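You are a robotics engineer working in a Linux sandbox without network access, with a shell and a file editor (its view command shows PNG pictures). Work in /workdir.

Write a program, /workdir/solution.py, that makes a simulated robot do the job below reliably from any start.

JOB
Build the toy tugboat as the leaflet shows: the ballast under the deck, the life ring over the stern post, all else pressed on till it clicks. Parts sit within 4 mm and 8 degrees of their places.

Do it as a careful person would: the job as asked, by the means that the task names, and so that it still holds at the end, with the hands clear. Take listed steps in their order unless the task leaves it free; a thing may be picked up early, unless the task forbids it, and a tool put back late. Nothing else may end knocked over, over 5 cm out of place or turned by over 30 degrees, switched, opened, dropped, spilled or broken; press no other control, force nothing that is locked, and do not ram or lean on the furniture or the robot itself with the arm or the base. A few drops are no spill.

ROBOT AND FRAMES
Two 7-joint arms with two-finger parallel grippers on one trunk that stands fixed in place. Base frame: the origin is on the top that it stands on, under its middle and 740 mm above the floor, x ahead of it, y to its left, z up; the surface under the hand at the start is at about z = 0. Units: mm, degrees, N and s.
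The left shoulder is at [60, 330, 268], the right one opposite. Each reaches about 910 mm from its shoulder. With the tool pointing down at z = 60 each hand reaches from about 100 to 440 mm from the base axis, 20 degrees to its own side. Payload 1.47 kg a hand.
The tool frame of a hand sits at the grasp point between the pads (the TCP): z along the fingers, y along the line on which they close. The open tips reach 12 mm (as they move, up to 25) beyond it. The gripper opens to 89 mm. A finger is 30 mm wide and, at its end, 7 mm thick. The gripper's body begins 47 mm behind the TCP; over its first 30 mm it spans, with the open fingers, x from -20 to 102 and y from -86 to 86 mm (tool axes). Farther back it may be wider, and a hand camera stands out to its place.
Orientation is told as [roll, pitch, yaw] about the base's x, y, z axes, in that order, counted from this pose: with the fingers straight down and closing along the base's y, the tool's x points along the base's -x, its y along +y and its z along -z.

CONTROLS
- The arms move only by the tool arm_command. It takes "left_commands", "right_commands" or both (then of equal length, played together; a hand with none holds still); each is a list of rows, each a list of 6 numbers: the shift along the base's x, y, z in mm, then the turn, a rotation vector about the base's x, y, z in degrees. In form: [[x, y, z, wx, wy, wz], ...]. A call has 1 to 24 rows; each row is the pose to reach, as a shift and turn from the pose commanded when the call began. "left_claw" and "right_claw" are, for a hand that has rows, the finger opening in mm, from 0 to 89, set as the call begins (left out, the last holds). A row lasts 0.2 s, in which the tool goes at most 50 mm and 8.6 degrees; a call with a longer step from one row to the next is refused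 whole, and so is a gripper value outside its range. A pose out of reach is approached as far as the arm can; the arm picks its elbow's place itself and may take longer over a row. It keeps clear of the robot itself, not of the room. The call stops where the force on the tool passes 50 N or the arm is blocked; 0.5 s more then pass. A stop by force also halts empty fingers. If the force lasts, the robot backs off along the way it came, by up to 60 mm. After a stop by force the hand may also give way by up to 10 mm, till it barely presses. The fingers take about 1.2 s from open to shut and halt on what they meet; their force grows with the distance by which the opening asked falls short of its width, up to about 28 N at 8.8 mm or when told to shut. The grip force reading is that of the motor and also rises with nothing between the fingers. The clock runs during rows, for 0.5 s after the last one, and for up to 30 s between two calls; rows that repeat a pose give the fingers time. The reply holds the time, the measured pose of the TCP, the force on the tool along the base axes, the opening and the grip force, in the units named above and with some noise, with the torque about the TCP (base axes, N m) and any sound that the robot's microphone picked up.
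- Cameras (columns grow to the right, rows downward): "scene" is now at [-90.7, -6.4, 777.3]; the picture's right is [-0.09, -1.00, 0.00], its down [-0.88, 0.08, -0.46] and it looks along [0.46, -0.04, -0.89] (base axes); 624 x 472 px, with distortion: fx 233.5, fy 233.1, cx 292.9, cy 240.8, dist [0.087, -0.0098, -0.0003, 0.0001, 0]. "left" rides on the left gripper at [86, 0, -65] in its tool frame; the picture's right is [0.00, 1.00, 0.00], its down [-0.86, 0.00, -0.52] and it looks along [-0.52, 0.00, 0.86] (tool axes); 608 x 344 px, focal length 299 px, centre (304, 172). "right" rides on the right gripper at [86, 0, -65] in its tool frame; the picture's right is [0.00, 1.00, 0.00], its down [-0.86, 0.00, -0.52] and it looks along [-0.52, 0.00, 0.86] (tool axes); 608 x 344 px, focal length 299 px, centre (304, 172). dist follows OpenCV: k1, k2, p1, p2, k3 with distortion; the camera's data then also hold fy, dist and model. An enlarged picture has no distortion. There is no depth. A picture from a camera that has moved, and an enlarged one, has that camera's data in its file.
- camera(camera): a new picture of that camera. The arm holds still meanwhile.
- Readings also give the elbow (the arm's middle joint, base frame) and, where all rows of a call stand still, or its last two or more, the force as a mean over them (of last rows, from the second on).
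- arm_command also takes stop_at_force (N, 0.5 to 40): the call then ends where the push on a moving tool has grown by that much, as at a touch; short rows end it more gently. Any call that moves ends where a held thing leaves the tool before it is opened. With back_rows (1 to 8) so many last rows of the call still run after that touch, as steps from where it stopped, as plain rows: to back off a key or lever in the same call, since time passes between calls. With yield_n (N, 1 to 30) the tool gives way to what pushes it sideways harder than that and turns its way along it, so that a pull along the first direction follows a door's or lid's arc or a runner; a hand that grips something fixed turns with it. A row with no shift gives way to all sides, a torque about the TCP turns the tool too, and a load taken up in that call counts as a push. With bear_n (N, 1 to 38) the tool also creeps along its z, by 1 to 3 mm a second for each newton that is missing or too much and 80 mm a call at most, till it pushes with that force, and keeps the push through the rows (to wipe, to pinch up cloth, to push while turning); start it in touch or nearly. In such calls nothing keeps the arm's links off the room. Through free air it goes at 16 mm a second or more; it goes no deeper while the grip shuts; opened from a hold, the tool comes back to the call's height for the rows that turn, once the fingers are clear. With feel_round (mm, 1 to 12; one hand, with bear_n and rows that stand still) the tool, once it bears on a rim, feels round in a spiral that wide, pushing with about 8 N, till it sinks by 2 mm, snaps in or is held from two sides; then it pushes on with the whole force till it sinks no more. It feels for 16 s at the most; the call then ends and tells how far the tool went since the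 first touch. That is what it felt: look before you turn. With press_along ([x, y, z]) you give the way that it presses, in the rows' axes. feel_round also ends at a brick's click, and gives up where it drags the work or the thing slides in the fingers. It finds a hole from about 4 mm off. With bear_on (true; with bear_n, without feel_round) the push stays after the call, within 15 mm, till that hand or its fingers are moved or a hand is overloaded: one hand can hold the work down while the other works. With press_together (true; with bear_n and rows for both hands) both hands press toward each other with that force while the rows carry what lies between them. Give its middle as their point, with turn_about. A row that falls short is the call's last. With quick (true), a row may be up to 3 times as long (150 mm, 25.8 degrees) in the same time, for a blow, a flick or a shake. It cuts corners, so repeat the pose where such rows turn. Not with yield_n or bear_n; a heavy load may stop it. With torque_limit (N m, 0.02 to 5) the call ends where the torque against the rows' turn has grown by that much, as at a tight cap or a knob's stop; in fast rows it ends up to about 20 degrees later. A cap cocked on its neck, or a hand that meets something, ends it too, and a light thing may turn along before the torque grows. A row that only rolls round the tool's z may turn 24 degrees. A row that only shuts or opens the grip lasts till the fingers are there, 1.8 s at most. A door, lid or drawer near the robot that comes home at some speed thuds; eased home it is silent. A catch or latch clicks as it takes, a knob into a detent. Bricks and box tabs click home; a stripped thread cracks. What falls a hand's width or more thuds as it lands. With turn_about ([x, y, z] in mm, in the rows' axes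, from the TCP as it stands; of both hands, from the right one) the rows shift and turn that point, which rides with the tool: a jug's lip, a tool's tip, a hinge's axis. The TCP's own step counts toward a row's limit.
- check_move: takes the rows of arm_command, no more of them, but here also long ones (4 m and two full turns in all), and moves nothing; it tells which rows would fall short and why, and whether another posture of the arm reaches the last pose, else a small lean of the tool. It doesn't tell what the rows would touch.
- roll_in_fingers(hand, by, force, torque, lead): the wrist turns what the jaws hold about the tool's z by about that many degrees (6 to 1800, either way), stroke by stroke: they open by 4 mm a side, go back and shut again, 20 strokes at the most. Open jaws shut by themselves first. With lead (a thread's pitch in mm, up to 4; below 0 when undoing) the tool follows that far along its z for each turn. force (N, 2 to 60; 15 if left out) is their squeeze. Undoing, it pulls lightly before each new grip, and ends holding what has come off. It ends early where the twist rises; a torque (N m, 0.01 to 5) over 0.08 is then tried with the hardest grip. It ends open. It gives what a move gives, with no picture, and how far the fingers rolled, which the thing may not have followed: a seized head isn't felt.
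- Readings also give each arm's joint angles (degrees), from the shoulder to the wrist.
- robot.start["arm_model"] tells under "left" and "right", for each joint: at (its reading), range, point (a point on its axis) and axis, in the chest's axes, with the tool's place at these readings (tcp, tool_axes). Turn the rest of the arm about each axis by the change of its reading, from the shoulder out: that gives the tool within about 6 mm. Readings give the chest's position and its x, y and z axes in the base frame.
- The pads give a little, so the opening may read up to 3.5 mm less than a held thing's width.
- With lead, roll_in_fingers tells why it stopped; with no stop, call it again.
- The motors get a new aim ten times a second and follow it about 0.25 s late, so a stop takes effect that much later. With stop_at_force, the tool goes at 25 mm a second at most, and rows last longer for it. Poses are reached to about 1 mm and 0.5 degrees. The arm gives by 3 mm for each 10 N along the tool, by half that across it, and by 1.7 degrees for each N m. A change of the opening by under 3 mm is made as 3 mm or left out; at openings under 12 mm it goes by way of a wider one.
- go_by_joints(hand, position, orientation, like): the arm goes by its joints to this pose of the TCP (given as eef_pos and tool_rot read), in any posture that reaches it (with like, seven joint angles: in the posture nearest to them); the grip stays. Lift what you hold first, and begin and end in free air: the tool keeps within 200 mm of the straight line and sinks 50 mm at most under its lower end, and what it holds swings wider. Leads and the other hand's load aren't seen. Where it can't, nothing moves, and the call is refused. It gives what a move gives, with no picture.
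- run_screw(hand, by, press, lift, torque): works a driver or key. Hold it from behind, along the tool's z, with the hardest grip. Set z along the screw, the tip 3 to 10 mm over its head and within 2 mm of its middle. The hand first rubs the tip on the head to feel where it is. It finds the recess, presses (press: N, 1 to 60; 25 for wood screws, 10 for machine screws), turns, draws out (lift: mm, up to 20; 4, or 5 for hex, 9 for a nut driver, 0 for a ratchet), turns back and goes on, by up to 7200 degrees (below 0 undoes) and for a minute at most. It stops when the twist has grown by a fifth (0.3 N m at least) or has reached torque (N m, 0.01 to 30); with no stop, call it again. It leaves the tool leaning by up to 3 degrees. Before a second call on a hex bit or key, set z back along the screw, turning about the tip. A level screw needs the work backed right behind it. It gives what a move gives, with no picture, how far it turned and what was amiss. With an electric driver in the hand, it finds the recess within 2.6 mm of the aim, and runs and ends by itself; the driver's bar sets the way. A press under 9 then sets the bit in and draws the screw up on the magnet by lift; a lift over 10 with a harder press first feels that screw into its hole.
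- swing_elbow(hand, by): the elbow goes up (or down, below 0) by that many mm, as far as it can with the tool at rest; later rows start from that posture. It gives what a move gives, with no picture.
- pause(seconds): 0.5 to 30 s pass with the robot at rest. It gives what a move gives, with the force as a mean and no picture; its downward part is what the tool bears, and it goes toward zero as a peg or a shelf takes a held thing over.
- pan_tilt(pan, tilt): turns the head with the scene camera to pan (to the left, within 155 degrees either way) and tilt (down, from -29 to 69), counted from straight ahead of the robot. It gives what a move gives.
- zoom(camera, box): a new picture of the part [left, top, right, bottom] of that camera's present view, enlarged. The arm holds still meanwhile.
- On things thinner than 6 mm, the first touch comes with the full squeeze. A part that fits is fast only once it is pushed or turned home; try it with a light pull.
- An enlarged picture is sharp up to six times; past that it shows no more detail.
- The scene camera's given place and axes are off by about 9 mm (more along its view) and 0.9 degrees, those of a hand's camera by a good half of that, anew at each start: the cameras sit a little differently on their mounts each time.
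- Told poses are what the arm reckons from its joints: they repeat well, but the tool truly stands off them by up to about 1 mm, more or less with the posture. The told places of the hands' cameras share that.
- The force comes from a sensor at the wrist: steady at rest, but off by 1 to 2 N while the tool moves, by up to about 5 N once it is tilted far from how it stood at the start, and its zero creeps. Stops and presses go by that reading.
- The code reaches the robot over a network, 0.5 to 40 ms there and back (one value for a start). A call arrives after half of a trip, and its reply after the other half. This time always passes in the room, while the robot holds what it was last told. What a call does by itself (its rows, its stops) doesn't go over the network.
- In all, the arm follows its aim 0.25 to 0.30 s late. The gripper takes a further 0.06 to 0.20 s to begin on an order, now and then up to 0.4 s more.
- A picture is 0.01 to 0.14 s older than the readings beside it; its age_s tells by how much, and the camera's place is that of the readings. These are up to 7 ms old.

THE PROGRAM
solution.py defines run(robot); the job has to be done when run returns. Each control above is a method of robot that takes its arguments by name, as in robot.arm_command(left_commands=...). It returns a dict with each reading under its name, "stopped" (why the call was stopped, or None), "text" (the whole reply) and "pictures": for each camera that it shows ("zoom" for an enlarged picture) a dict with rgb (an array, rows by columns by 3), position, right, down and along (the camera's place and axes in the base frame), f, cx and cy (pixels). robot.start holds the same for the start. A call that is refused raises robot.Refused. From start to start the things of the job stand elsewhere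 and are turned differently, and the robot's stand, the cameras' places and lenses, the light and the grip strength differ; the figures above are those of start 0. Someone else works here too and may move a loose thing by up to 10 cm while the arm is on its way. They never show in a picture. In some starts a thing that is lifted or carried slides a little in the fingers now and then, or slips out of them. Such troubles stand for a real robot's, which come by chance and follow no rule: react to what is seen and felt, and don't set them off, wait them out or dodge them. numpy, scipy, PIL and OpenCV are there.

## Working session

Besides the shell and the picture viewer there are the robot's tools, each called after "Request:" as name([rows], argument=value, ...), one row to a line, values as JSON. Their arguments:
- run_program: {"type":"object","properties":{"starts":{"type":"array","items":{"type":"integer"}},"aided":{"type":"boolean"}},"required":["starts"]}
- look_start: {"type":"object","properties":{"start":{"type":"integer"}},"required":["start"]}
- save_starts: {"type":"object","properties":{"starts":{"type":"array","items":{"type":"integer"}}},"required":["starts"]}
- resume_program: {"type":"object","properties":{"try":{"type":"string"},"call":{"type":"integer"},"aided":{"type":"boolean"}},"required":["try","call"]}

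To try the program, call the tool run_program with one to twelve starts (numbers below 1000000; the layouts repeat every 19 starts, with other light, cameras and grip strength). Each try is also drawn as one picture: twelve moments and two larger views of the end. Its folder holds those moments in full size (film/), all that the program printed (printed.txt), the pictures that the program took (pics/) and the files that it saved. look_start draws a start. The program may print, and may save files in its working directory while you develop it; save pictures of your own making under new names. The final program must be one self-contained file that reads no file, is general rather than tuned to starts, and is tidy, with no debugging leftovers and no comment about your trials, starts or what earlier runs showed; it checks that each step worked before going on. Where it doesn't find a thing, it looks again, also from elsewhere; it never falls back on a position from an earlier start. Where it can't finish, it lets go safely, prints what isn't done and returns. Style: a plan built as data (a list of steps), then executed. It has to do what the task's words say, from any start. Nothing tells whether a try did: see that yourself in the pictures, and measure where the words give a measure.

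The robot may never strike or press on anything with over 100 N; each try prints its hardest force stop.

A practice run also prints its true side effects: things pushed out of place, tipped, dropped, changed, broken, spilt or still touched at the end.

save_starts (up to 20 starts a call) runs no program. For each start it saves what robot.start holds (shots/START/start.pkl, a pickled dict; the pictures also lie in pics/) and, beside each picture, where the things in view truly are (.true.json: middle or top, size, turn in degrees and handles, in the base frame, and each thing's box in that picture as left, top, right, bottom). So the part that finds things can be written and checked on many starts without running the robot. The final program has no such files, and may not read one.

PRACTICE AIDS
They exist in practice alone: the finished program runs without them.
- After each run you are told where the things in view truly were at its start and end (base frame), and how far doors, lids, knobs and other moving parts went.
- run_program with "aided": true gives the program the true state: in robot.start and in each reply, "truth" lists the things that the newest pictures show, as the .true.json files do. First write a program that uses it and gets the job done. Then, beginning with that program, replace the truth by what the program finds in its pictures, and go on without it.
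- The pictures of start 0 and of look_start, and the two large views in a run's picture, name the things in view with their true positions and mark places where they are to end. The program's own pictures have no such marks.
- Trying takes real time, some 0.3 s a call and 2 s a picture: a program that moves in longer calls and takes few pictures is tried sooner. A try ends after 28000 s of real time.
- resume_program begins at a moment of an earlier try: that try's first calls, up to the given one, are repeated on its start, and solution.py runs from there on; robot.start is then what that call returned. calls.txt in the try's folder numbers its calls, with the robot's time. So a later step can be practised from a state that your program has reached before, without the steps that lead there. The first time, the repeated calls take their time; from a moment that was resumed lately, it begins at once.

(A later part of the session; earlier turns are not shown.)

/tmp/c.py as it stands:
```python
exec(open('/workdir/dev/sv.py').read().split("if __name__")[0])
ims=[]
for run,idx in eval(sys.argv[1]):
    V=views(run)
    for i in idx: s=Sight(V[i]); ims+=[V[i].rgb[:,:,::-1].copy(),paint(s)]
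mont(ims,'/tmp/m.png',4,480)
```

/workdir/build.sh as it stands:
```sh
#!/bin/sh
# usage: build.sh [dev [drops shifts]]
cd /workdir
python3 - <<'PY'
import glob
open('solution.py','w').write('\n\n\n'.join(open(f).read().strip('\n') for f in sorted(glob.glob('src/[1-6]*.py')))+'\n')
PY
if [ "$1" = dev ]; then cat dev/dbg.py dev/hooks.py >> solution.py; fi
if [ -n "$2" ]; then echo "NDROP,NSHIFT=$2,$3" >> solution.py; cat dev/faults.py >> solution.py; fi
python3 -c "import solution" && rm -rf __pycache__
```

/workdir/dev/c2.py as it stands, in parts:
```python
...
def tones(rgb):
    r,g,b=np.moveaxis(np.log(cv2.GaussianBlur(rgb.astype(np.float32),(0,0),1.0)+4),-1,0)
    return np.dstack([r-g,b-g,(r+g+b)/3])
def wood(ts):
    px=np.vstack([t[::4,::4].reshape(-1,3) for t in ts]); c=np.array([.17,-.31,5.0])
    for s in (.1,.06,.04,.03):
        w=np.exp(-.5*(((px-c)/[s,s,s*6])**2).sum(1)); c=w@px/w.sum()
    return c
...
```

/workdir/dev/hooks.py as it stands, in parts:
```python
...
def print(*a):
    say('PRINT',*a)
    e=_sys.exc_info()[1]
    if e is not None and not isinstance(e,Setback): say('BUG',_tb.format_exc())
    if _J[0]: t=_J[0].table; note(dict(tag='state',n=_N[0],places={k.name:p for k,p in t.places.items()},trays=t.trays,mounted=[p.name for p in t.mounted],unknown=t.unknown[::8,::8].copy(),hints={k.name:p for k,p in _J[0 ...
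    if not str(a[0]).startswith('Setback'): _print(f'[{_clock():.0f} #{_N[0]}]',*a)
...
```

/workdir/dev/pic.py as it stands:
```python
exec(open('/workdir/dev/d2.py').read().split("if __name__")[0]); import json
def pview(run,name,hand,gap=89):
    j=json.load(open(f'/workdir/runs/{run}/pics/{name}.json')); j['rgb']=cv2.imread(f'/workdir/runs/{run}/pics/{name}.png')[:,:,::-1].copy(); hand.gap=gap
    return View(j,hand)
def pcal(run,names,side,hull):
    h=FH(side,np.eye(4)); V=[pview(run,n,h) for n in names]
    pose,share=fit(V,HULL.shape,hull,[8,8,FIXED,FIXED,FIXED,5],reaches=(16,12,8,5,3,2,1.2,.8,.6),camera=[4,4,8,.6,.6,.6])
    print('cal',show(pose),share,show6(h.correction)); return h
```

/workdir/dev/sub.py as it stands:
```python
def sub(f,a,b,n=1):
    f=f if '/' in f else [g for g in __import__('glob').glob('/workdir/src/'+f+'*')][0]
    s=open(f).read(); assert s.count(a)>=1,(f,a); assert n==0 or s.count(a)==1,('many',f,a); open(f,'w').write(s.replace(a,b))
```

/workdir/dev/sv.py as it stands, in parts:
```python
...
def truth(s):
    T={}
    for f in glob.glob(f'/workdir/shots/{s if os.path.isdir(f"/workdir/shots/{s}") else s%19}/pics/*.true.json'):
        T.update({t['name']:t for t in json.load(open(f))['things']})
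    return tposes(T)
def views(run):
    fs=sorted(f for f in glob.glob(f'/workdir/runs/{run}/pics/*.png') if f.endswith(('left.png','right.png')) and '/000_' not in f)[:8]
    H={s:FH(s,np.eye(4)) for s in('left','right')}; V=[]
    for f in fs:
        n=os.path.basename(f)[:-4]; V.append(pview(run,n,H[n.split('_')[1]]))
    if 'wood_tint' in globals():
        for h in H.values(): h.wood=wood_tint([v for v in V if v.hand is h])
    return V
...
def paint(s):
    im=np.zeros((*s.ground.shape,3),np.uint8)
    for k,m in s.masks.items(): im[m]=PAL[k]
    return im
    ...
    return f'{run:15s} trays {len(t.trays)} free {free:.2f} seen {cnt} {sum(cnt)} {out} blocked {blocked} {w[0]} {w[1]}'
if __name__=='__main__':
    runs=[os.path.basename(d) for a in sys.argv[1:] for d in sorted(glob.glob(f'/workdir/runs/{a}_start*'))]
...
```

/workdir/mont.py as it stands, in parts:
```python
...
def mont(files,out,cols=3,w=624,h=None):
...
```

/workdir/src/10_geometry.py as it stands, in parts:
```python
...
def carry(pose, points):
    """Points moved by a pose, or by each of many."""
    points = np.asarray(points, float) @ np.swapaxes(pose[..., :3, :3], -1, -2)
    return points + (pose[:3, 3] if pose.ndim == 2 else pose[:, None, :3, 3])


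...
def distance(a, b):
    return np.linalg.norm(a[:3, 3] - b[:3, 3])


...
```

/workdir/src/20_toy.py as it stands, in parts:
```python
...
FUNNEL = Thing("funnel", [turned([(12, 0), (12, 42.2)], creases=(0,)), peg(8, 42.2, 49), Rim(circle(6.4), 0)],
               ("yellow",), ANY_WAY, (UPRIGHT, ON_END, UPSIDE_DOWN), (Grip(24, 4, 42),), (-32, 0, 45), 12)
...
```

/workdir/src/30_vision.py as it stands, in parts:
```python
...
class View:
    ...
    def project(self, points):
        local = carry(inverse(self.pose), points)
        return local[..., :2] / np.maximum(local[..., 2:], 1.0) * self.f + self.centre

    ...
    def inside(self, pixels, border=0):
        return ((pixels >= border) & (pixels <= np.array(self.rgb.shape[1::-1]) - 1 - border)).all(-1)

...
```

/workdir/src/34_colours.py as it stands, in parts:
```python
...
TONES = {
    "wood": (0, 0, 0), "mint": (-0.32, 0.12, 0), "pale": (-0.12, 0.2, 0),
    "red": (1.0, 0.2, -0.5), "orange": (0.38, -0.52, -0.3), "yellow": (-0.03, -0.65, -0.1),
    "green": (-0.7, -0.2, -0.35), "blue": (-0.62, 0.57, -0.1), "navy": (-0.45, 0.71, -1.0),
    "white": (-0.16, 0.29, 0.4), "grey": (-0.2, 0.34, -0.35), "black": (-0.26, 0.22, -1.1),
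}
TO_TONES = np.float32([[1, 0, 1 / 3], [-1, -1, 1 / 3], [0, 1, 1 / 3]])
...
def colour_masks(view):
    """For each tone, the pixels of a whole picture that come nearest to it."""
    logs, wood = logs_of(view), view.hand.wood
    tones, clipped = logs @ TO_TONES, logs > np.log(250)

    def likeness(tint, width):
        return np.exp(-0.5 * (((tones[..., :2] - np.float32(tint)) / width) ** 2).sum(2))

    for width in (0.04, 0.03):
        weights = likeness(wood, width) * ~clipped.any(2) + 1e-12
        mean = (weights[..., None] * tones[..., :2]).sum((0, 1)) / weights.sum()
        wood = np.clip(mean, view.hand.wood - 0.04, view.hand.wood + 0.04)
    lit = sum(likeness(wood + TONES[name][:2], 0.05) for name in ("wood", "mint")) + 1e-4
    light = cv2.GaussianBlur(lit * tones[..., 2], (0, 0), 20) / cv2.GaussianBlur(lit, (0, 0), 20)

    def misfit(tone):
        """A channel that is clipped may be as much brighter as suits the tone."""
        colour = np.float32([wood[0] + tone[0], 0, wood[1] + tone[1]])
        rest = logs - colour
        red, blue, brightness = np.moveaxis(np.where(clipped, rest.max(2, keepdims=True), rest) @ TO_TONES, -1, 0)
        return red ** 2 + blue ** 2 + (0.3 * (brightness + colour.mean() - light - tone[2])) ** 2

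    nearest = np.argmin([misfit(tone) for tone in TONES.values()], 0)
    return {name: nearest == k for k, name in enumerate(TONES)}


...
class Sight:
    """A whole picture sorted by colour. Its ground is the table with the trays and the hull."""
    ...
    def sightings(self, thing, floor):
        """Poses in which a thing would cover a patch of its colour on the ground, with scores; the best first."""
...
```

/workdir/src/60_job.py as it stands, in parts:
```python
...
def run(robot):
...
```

View /tmp/m.png

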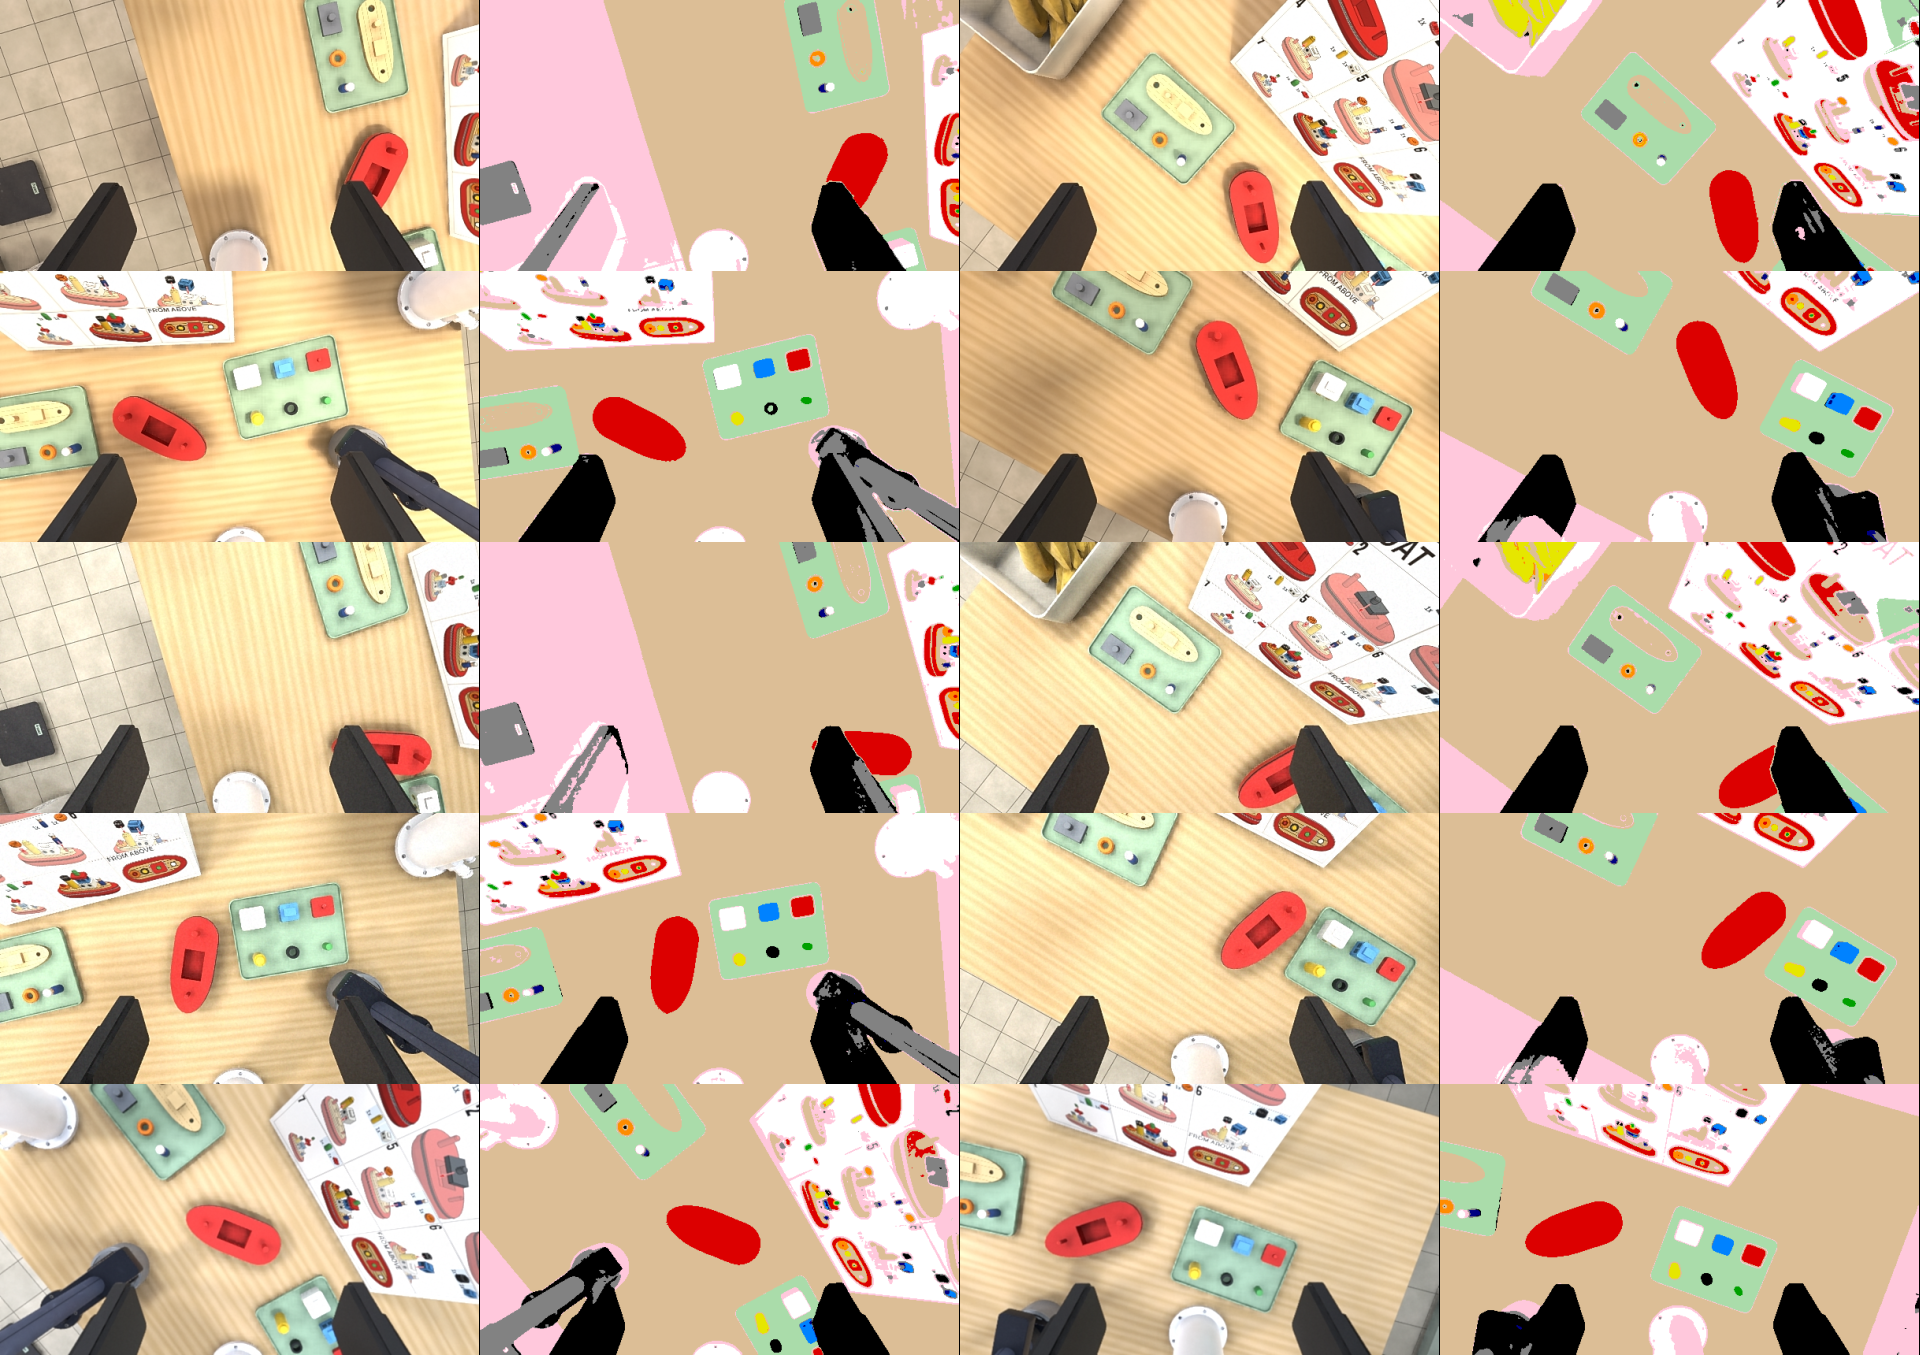

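```bash
cd /workdir && cat > /tmp/e.py <<'E'
exec(open('dev/sub.py').read())
sub('34','''    lit = sum(likeness(wood + TONES[name][:2], 0.05) for name in ("wood", "mint")) + 1e-4
    light = cv2.GaussianBlur(lit * tones[..., 2], (0, 0), 20) / cv2.GaussianBlur(lit, (0, 0), 20)
''','''    lit = sum(likeness(wood + TONES[name][:2], 0.05) for name in ("wood", "mint")) + 1e-12
    light = np.average(tones[..., 2], weights=lit)
    light += cv2.GaussianBlur(lit * (tones[..., 2] - light), (0, 0), 20) / (cv2.GaussianBlur(lit, (0, 0), 20) + 0.01)
''')
E
python3 /tmp/e.py; ./build.sh; python3 dev/lint.py; python3 /tmp/c.py "[('033_start203',(1,2)),('033_start252',(1,5)),('033_start219',(1,5)),('033_start233',(0,1)),('033_start228',(0,1))]"; time python3 dev/sv.py 033 027 026
```

```text
unused def run
undefined set()
033_start203    trays 2 free 0.93 seen [3, 4, 2, 4, 4, 4, 3, 4, 4, 4, 3] 39 [] blocked [] [ 0.19 -0.35] [ 0.25 -0.36]
033_start219    trays 2 free 0.85 seen [4, 5, 4, 3, 4, 4, 3, 3, 2, 2] 34 [] blocked [] [ 0.13 -0.3 ] [ 0.17 -0.33]
033_start225    trays 2 free 0.95 seen [4, 2, 3, 4, 3, 4, 3, 5, 6, 4, 4] 42 [] blocked [] [ 0.28 -0.42] [ 0.2  -0.38]
033_start228    trays 2 free 0.89 seen [4, 4, 3, 3, 2, 4, 4, 3, 3, 3, 2] 35 [] blocked [] [ 0.31 -0.4 ] [ 0.26 -0.38]
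033_start233    trays 2 free 0.97 seen [4, 2, 1, 4, 4, 4, 4, 4, 4, 4, 3] 38 ['hull:16/0', 'funnel:17/0', 'funnel top:16/0', 'roof:17/0'] blocked [] [ 0.15 -0.29] [ 0.12 -0.26]
033_start235    trays 2 free 0.98 seen [5, 4, 4, 4, 3, 6, 6, 4, 3, 3, 4] 46 [] blocked [] [ 0.06 -0.26] [ 0.17 -0.3 ]
033_start247    trays 2 free 0.87 seen [4, 4, 3, 3, 3, 4, 5, 3, 3, 3, 2] 37 [] blocked [] [ 0.08 -0.25] [ 0.14 -0.29]
033_start252    trays 2 free 0.97 seen [4, 2, 1, 3, 4, 3, 4, 4, 4, 3, 3] 35 [] blocked [] [ 0.13 -0.28] [ 0.13 -0.27]
033_start254    trays 2 free 0.98 seen [4, 4, 4, 3, 3, 6, 5, 4, 3, 3, 4] 43 [] blocked [] [ 0.18 -0.3 ] [-0.02 -0.17]
033_start255    trays 2 free 0.96 seen [4, 4, 4, 3, 3, 6, 6, 4, 3, 3, 3] 43 [] blocked [] [ 0.2  -0.31] [ 0.18 -0.31]
033_start269    trays 2 free 0.89 seen [4, 3, 3, 3, 3, 4, 4, 2, 3, 3, 2] 34 ['funnel:18/0', 'cabin:19/0', 'funnel top:15/0', 'wheelhouse:20/0', 'roof:21/0', 'lamp:14/0'] blocked [] [ 0.14 -0.29] [ 0.15 -0.3 ]
033_start281    trays 2 free 0.99 seen [2, 2, 3, 4, 4, 4, 3, 6, 7, 4, 5] 44 [] blocked [] [ 0.12 -0.3 ] [ 0.07 -0.24]
027_start1900   trays 2 free 0.88 seen [4, 4, 3, 3, 2, 4, 5, 3, 3, 3, 2] 36 [] blocked [] [ 0.19 -0.35] [ 0.13 -0.33]
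027_start1901   trays 2 free 0.96 seen [4, 1, 1, 5, 4, 4, 4, 4, 4, 4, 4] 39 [] blocked [] [ 0.22 -0.38] [ 0.23 -0.37]
027_start1902   trays 2 free 0.93 seen [4, 3, 3, 4, 4, 4, 4, 4, 4, 3, 3] 40 [] blocked [] [ 0.15 -0.3 ] [ 0.13 -0.27]
027_start1903   trays 2 free 0.88 seen [4, 3, 3, 3, 3, 3, 5, 3, 3, 3, 2] 35 [] blocked [] [ 0.16 -0.3 ] [ 0.24 -0.35]
027_start1904   trays 2 free 0.87 seen [4, 3, 4, 3, 4, 4, 3, 3, 3, 2] 33 [] blocked [] [ 0.23 -0.42] [ 0.14 -0.38]
027_start1906   trays 2 free 0.90 seen [4, 4, 3, 3, 3, 4, 4, 3, 3, 3, 2] 36 [] blocked [] [ 0.18 -0.26] [ 0.12 -0.23]
027_start1908   trays 2 free 0.96 seen [4, 4, 4, 4, 3, 5, 6, 4, 3, 3] 40 ['sailor:15/0'] blocked [] [ 0.16 -0.32] [ 0.21 -0.35]
027_start1910   trays 2 free 0.86 seen [3, 4, 4, 3, 3, 5, 3, 4, 3, 2] 34 [] blocked [] [ 0.23 -0.37] [ 0.21 -0.34]
027_start1912   trays 2 free 0.97 seen [4, 2, 1, 4, 4, 4, 4, 4, 4, 4, 4] 39 ['roof:14/0'] blocked [] [ 0.13 -0.25] [ 0.16 -0.25]
026_start100    trays 2 free 0.96 seen [4, 2, 1, 3, 4, 3, 4, 4, 4, 4, 3] 36 [] blocked [] [ 0.17 -0.31] [ 0.18 -0.28]
026_start102    trays 2 free 0.98 seen [4, 4, 4, 3, 3, 6, 5, 3, 3] 35 [] blocked [] [ 0.16 -0.33] [ 0.18 -0.32]
026_start106    trays 2 free 0.96 seen [4, 1, 1, 4, 4, 4, 4, 4, 4, 4, 3] 37 [] blocked [] [ 0.15 -0.29] [ 0.23 -0.34]
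026_start110    trays 2 free 0.99 seen [3, 2, 3, 4, 5, 3, 2, 6, 7, 5, 6] 46 ['ballast:15/0'] blocked [] [ 0.23 -0.39] [ 0.27 -0.42]
026_start111    trays 2 free 0.96 seen [4, 2, 3, 5, 3, 3, 3, 5, 6, 4, 4] 42 [] blocked [] [ 0.15 -0.3 ] [ 0.18 -0.29]
026_start113    trays 2 free 0.99 seen [4, 4, 4, 3, 3, 6, 5, 3, 3, 3] 38 ['cabin:16/0', 'sailor:15/0'] blocked [] [ 0.17 -0.35] [ 0.19 -0.38]
026_start78     trays 2 free 0.93 seen [4, 3, 3, 4, 4, 4, 4, 4, 4, 4, 3] 41 ['deck:14/0'] blocked [] [ 0.19 -0.33] [ 0.19 -0.34]
026_start9      trays 2 free 0.87 seen [4, 3, 3, 3, 3, 4, 5, 2, 3, 3, 2] 35 [] blocked [] [ 0.15 -0.32] [ 0.15 -0.3 ]
026_start95     trays 2 free 0.86 seen [4, 4, 3, 1, 2, 4, 4, 3, 3, 3, 2] 33 [] blocked [] [ 0.16 -0.34] [ 0.19 -0.36]
real	5m38.627s
user	10m53.303s
sys	0m3.843s
```

View /tmp/m.png

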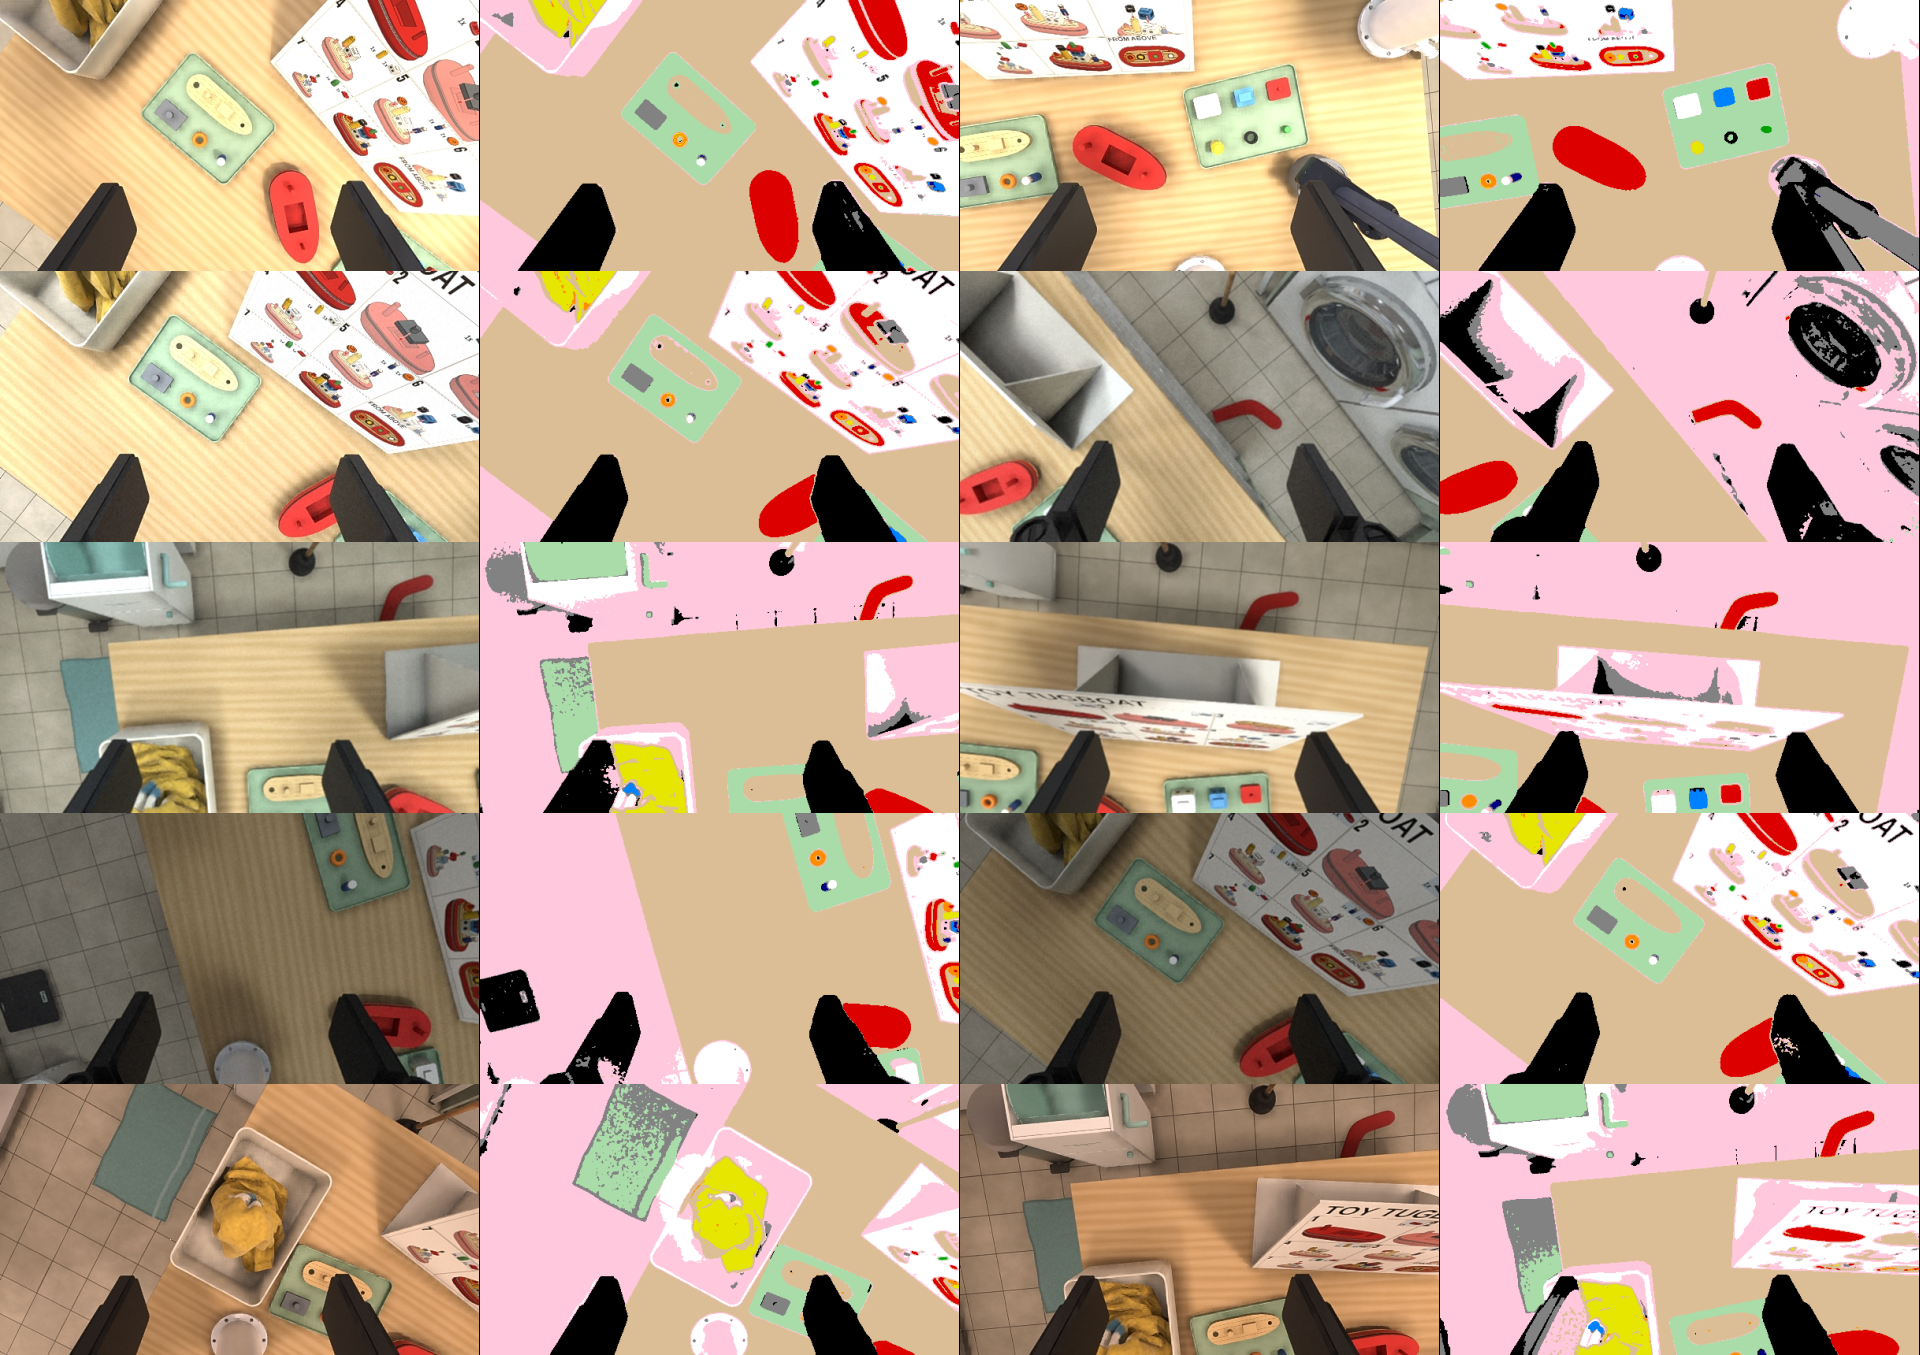

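```bash
cd /workdir && cat > /tmp/f.py <<'E'
exec(open('/workdir/dev/sv.py').read().split("if __name__")[0])
ims=[]
for run in('026_start95','033_start252','026_start100','033_start255'):
    V=views(run); P=truth(int(run.split('start')[1])); n=0
    for v in V:
        c=v.project(carry(P['funnel'],FUNNEL.middle))
        if not v.inside(c,10) or n>3: continue
        s=Sight(v); sc=[round(float(a),2) for a,p in s.sightings(FUNNEL,lambda p:4.2) if distance(p,P['funnel'])<40][:1]
        if not sc: continue
        n+=1
        for im in(v.rgb[:,:,::-1].copy(),paint(s)):
            q=cv2.resize(cv2.getRectSubPix(im,(56,56),tuple(map(float,c.round()))),None,fx=4,fy=4,interpolation=cv2.INTER_NEAREST); cv2.putText(q,f'{run[4:]} {sc}',(2,14),0,.45,(255,0,255)); ims.append(q)
        m=s.masks['yellow']; x,y=c.round().astype(int); w=v.rgb[y-20:y+20,x-20:x+20][m[y-20:y+20,x-20:x+20]]; print(run,sc,np.percentile(w,[10,50,95],axis=0).tolist())
mont(ims,'/tmp/m.png',8,224)
E
python3 /tmp/f.py
```

```text
026_start95 [0.87] [[126.6, 111.6, 34.0], [190.0, 155.0, 50.0], [255.0, 210.0, 85.0]]
026_start95 [0.79] [[154.3, 128.3, 39.3], [202.5, 164.0, 51.0], [255.0, 249.0, 94.0]]
026_start95 [0.76] [[161.8, 142.9, 54.0], [235.5, 197.0, 68.5], [255.0, 244.0, 93.0]]
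033_start252 [0.86] [[228.0, 211.0, 74.2], [255.0, 248.0, 100.0], [255.0, 255.0, 118.39999999999998]]
033_start252 [0.95] [[192.0, 167.0, 54.0], [229.0, 193.0, 72.0], [255.0, 255.0, 106.89999999999998]]
033_start252 [0.75] [[195.7, 180.7, 68.7], [239.0, 219.0, 89.5], [255.0, 255.0, 124.0]]
033_start252 [0.86] [[144.0, 134.0, 44.0], [180.0, 163.0, 61.0], [246.0, 246.0, 126.5]]
026_start100 [0.87] [[237.0, 207.0, 66.0], [254.0, 229.0, 90.0], [255.0, 255.0, 104.0]]
026_start100 [0.9] [[179.0, 152.0, 52.0], [244.0, 211.0, 70.0], [255.0, 255.0, 113.0]]
026_start100 [0.69] [[202.8, 179.70000000000002, 68.9], [249.5, 218.5, 93.0], [255.0, 255.0, 120.0]]
026_start100 [0.88] [[143.8, 126.0, 46.0], [183.0, 159.0, 60.0], [255.0, 254.0, 131.0]]
033_start255 [0.9] [[98.8, 87.8, 29.0], [139.0, 116.0, 41.0], [218.0, 179.6, 76.0]]
033_start255 [0.85] [[141.2, 123.2, 42.0], [203.0, 174.0, 60.0], [255.0, 254.0, 106.89999999999998]]
033_start255 [0.83] [[152.8, 127.0, 44.0], [221.0, 187.0, 63.0], [255.0, 255.0, 107.6]]
033_start255 [0.8] [[203.0, 178.0, 63.0], [247.0, 220.0, 86.5], [255.0, 248.0, 106.0]]
```

View /tmp/m.png

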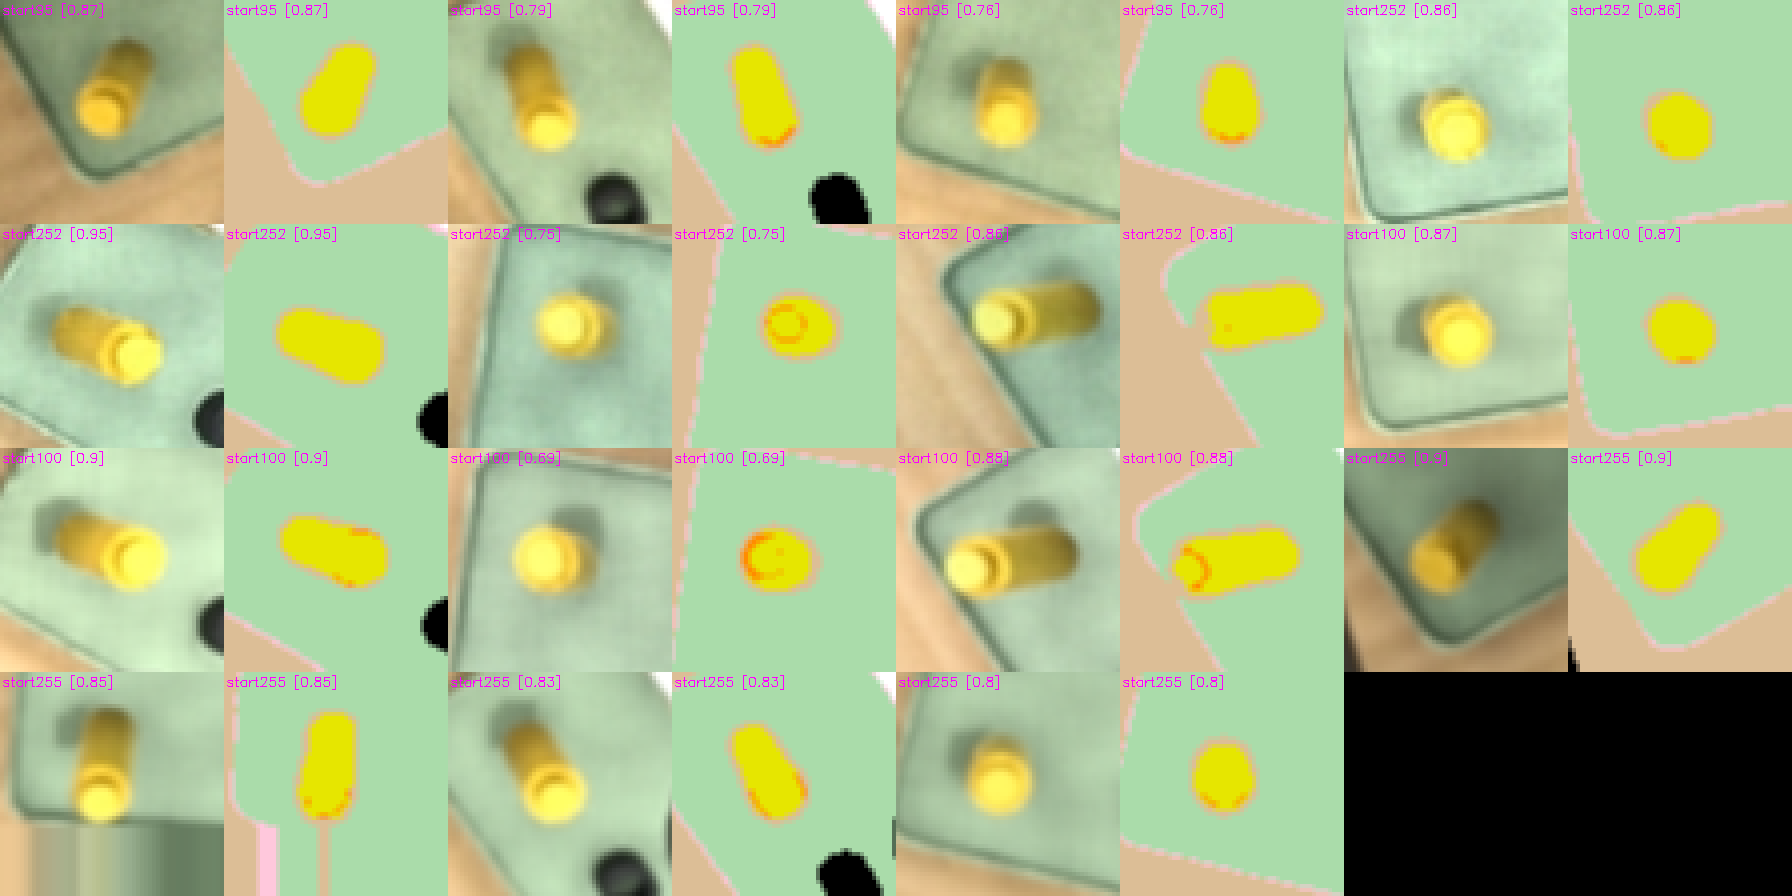

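```bash
cd /workdir && cat > /tmp/e.py <<'E'
exec(open('dev/sub.py').read())
sub('34','''        """A channel that is clipped may be as much brighter as suits the tone."""
        colour = np.float32([wood[0] + tone[0], 0, wood[1] + tone[1]])
        rest = logs - colour
        red, blue, brightness = np.moveaxis(np.where(clipped, rest.max(2, keepdims=True), rest) @ TO_TONES, -1, 0)
''','''        """A channel that is clipped may be up to a quarter brighter, as suits the tone."""
        colour = np.float32([wood[0] + tone[0], 0, wood[1] + tone[1]])
        rest = logs - colour
        rest += clipped * np.minimum(rest.max(2, keepdims=True) - rest, 0.22)
        red, blue, brightness = np.moveaxis(rest @ TO_TONES, -1, 0)
''')
E
python3 /tmp/e.py; ./build.sh; python3 dev/lint.py; python3 /tmp/f.py | cut -c1-24 | tr '\n' ' '; time python3 dev/sv.py 033 026 | cut -c1-110
```

```text
unused def run
undefined set()
026_start95 [0.87] [[126 026_start95 [0.83] [[155 026_start95 [0.8] [[162. 033_start252 [0.87] [[22 033_start252 [0.95] [[19 033_start252 [0.82] [[20 033_start252 [0.86] [[14 026_start100 [0.87] [[23 026_start100 [0.93] [[17 026_start100 [0.81] [[21 026_start100 [0.9] [[144 033_start255 [0.9] [[98. 033_start255 [0.89] [[14 033_start255 [0.87] [[15 033_start255 [0.85] [[20 033_start203    trays 2 free 0.93 seen [3, 4, 2, 4, 4, 4, 3, 4, 4, 4, 3] 39 [] blocked [] [ 0.19 -0.35] [ 0.25
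033_start219    trays 2 free 0.85 seen [4, 5, 4, 3, 4, 4, 3, 3, 2, 2] 34 [] blocked [] [ 0.13 -0.3 ] [ 0.17 -0
033_start225    trays 2 free 0.95 seen [4, 2, 3, 4, 3, 4, 3, 5, 6, 4, 4] 42 [] blocked [] [ 0.28 -0.42] [ 0.2 
033_start228    trays 2 free 0.89 seen [4, 4, 3, 3, 2, 4, 4, 3, 3, 3, 2] 35 [] blocked [] [ 0.31 -0.4 ] [ 0.26
033_start233    trays 2 free 0.97 seen [4, 2, 1, 4, 4, 4, 4, 4, 4, 4, 3] 38 ['hull:16/0', 'funnel:18/0', 'funn
033_start235    trays 2 free 0.98 seen [5, 4, 4, 4, 3, 6, 6, 4, 3, 3, 4] 46 [] blocked [] [ 0.06 -0.26] [ 0.17
033_start247    trays 2 free 0.87 seen [4, 4, 3, 3, 3, 4, 5, 3, 3, 3, 2] 37 [] blocked [] [ 0.08 -0.25] [ 0.14
033_start252    trays 2 free 0.97 seen [4, 2, 1, 4, 4, 3, 4, 4, 4, 3, 3] 36 [] blocked [] [ 0.13 -0.28] [ 0.13
033_start254    trays 2 free 0.98 seen [4, 4, 4, 3, 3, 6, 5, 4, 3, 3, 4] 43 [] blocked [] [ 0.18 -0.3 ] [-0.02
033_start255    trays 2 free 0.96 seen [4, 4, 4, 4, 3, 6, 6, 4, 3, 3, 3] 44 [] blocked [] [ 0.2  -0.31] [ 0.18
033_start269    trays 2 free 0.89 seen [4, 3, 3, 3, 3, 4, 4, 2, 3, 3, 2] 34 ['funnel:18/0', 'cabin:19/0', 'fun
033_start281    trays 2 free 0.99 seen [2, 2, 3, 4, 4, 4, 3, 6, 7, 4, 5] 44 [] blocked [] [ 0.12 -0.3 ] [ 0.07
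026_start100    trays 2 free 0.96 seen [4, 2, 1, 4, 4, 3, 4, 4, 4, 4, 3] 37 [] blocked [] [ 0.17 -0.31] [ 0.18
026_start102    trays 2 free 0.98 seen [4, 4, 4, 3, 3, 6, 5, 3, 3] 35 [] blocked [] [ 0.16 -0.33] [ 0.18 -0.32
026_start106    trays 2 free 0.96 seen [4, 1, 1, 4, 4, 4, 4, 4, 4, 4, 3] 37 [] blocked [] [ 0.15 -0.29] [ 0.23
026_start110    trays 2 free 0.99 seen [3, 2, 3, 4, 5, 3, 2, 6, 7, 5, 6] 46 ['ballast:15/0'] blocked [] [ 0.23
026_start111    trays 2 free 0.96 seen [4, 2, 3, 5, 3, 3, 3, 5, 6, 4, 4] 42 [] blocked [] [ 0.15 -0.3 ] [ 0.18
026_start113    trays 2 free 0.99 seen [4, 4, 4, 3, 3, 6, 5, 3, 3, 3] 38 ['cabin:16/0', 'sailor:15/0'] blocked
026_start78     trays 2 free 0.93 seen [4, 3, 3, 4, 4, 4, 4, 4, 4, 4, 3] 41 ['deck:14/0'] blocked [] [ 0.19 -0
026_start9      trays 2 free 0.87 seen [4, 3, 3, 3, 3, 4, 5, 2, 3, 3, 2] 35 [] blocked [] [ 0.15 -0.32] [ 0.15
026_start95     trays 2 free 0.86 seen [4, 4, 3, 3, 2, 4, 4, 3, 3, 3, 2] 35 [] blocked [] [ 0.16 -0.34] [ 0.19
real	3m59.387s
user	7m44.832s
sys	0m2.493s
```

```bash
cd /workdir && ./build.sh && cp solution.py old/final_candidate_3.py && rm -rf old/src_v10 && cp -r src old/src_v10 && ./build.sh dev && tail -3 solution.py && cat dev/sum.py
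```

```text
    finally:
        say('end, real',round(_t.time()-_T0)); 
        say('peak MB',__import__('resource').getrusage(0).ru_maxrss//1024)
import sys,re,glob,os
for d in sorted(glob.glob(f'/workdir/runs/{sys.argv[1]}*'),key=lambda s:int(s.split('start')[1])):
    if not os.path.exists(d+'/trace.txt'): continue
    T=open(d+'/trace.txt').read().split('\n'); o=[]; cur=''
    for l in T:
        m=re.match(r'\[\s*([\d.]+) #(\d+)\]\s*(.*)',l)
        if not m: continue
        t,n,s=m.groups()
        if s.startswith('=='): cur+=re.search(r' (left|right) ',s).group(1)[0].upper()
        elif "'stop_at_force': 10" in s: cur+='~'
        elif 'bear_n' in s and int(re.search(r"n': (\d+)",s).group(1))>9: cur+='b'
        elif s.startswith('put down'): cur+='D'
        elif s.startswith('top press'): cur+='T'
        elif s.startswith('unwound'): pass
        elif s.startswith('elbow'): pass
        elif s.startswith('examine'): cur+='X'
        elif s.startswith('drag'): cur+='DRAG'
        elif s.startswith('INJECT'): cur+='{'+s[7:12].strip()+'}'
        elif s.startswith('gaze'): cur+='g'
        elif s.startswith('slip'):
            z=float(re.search(r'\[(.*?)\]',s).group(1).split()[2])
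            if abs(z)>1.5: cur+=f'({z:.0f})'
        elif s.startswith('MOUNTED'): o.append(s[8:].replace('funnel top','ftop')[:4]+':'+cur); cur=''
        elif s.startswith('PRINT') and 'is built' not in s: cur+=f'<#{n} '+s[6:].replace('Setback: ','').replace('the ','')[:60]+'>'
        elif s.startswith(('BUG','hook')): cur+=f'<#{n} {s[:30]}>'
        if 'snap' in s: cur+='!'
        if 'pop' in s: cur+='POP'
        if 'thud' in s: cur+='*'
    print(os.path.basename(d),f'{t}s',' '.join(o),cur)
```

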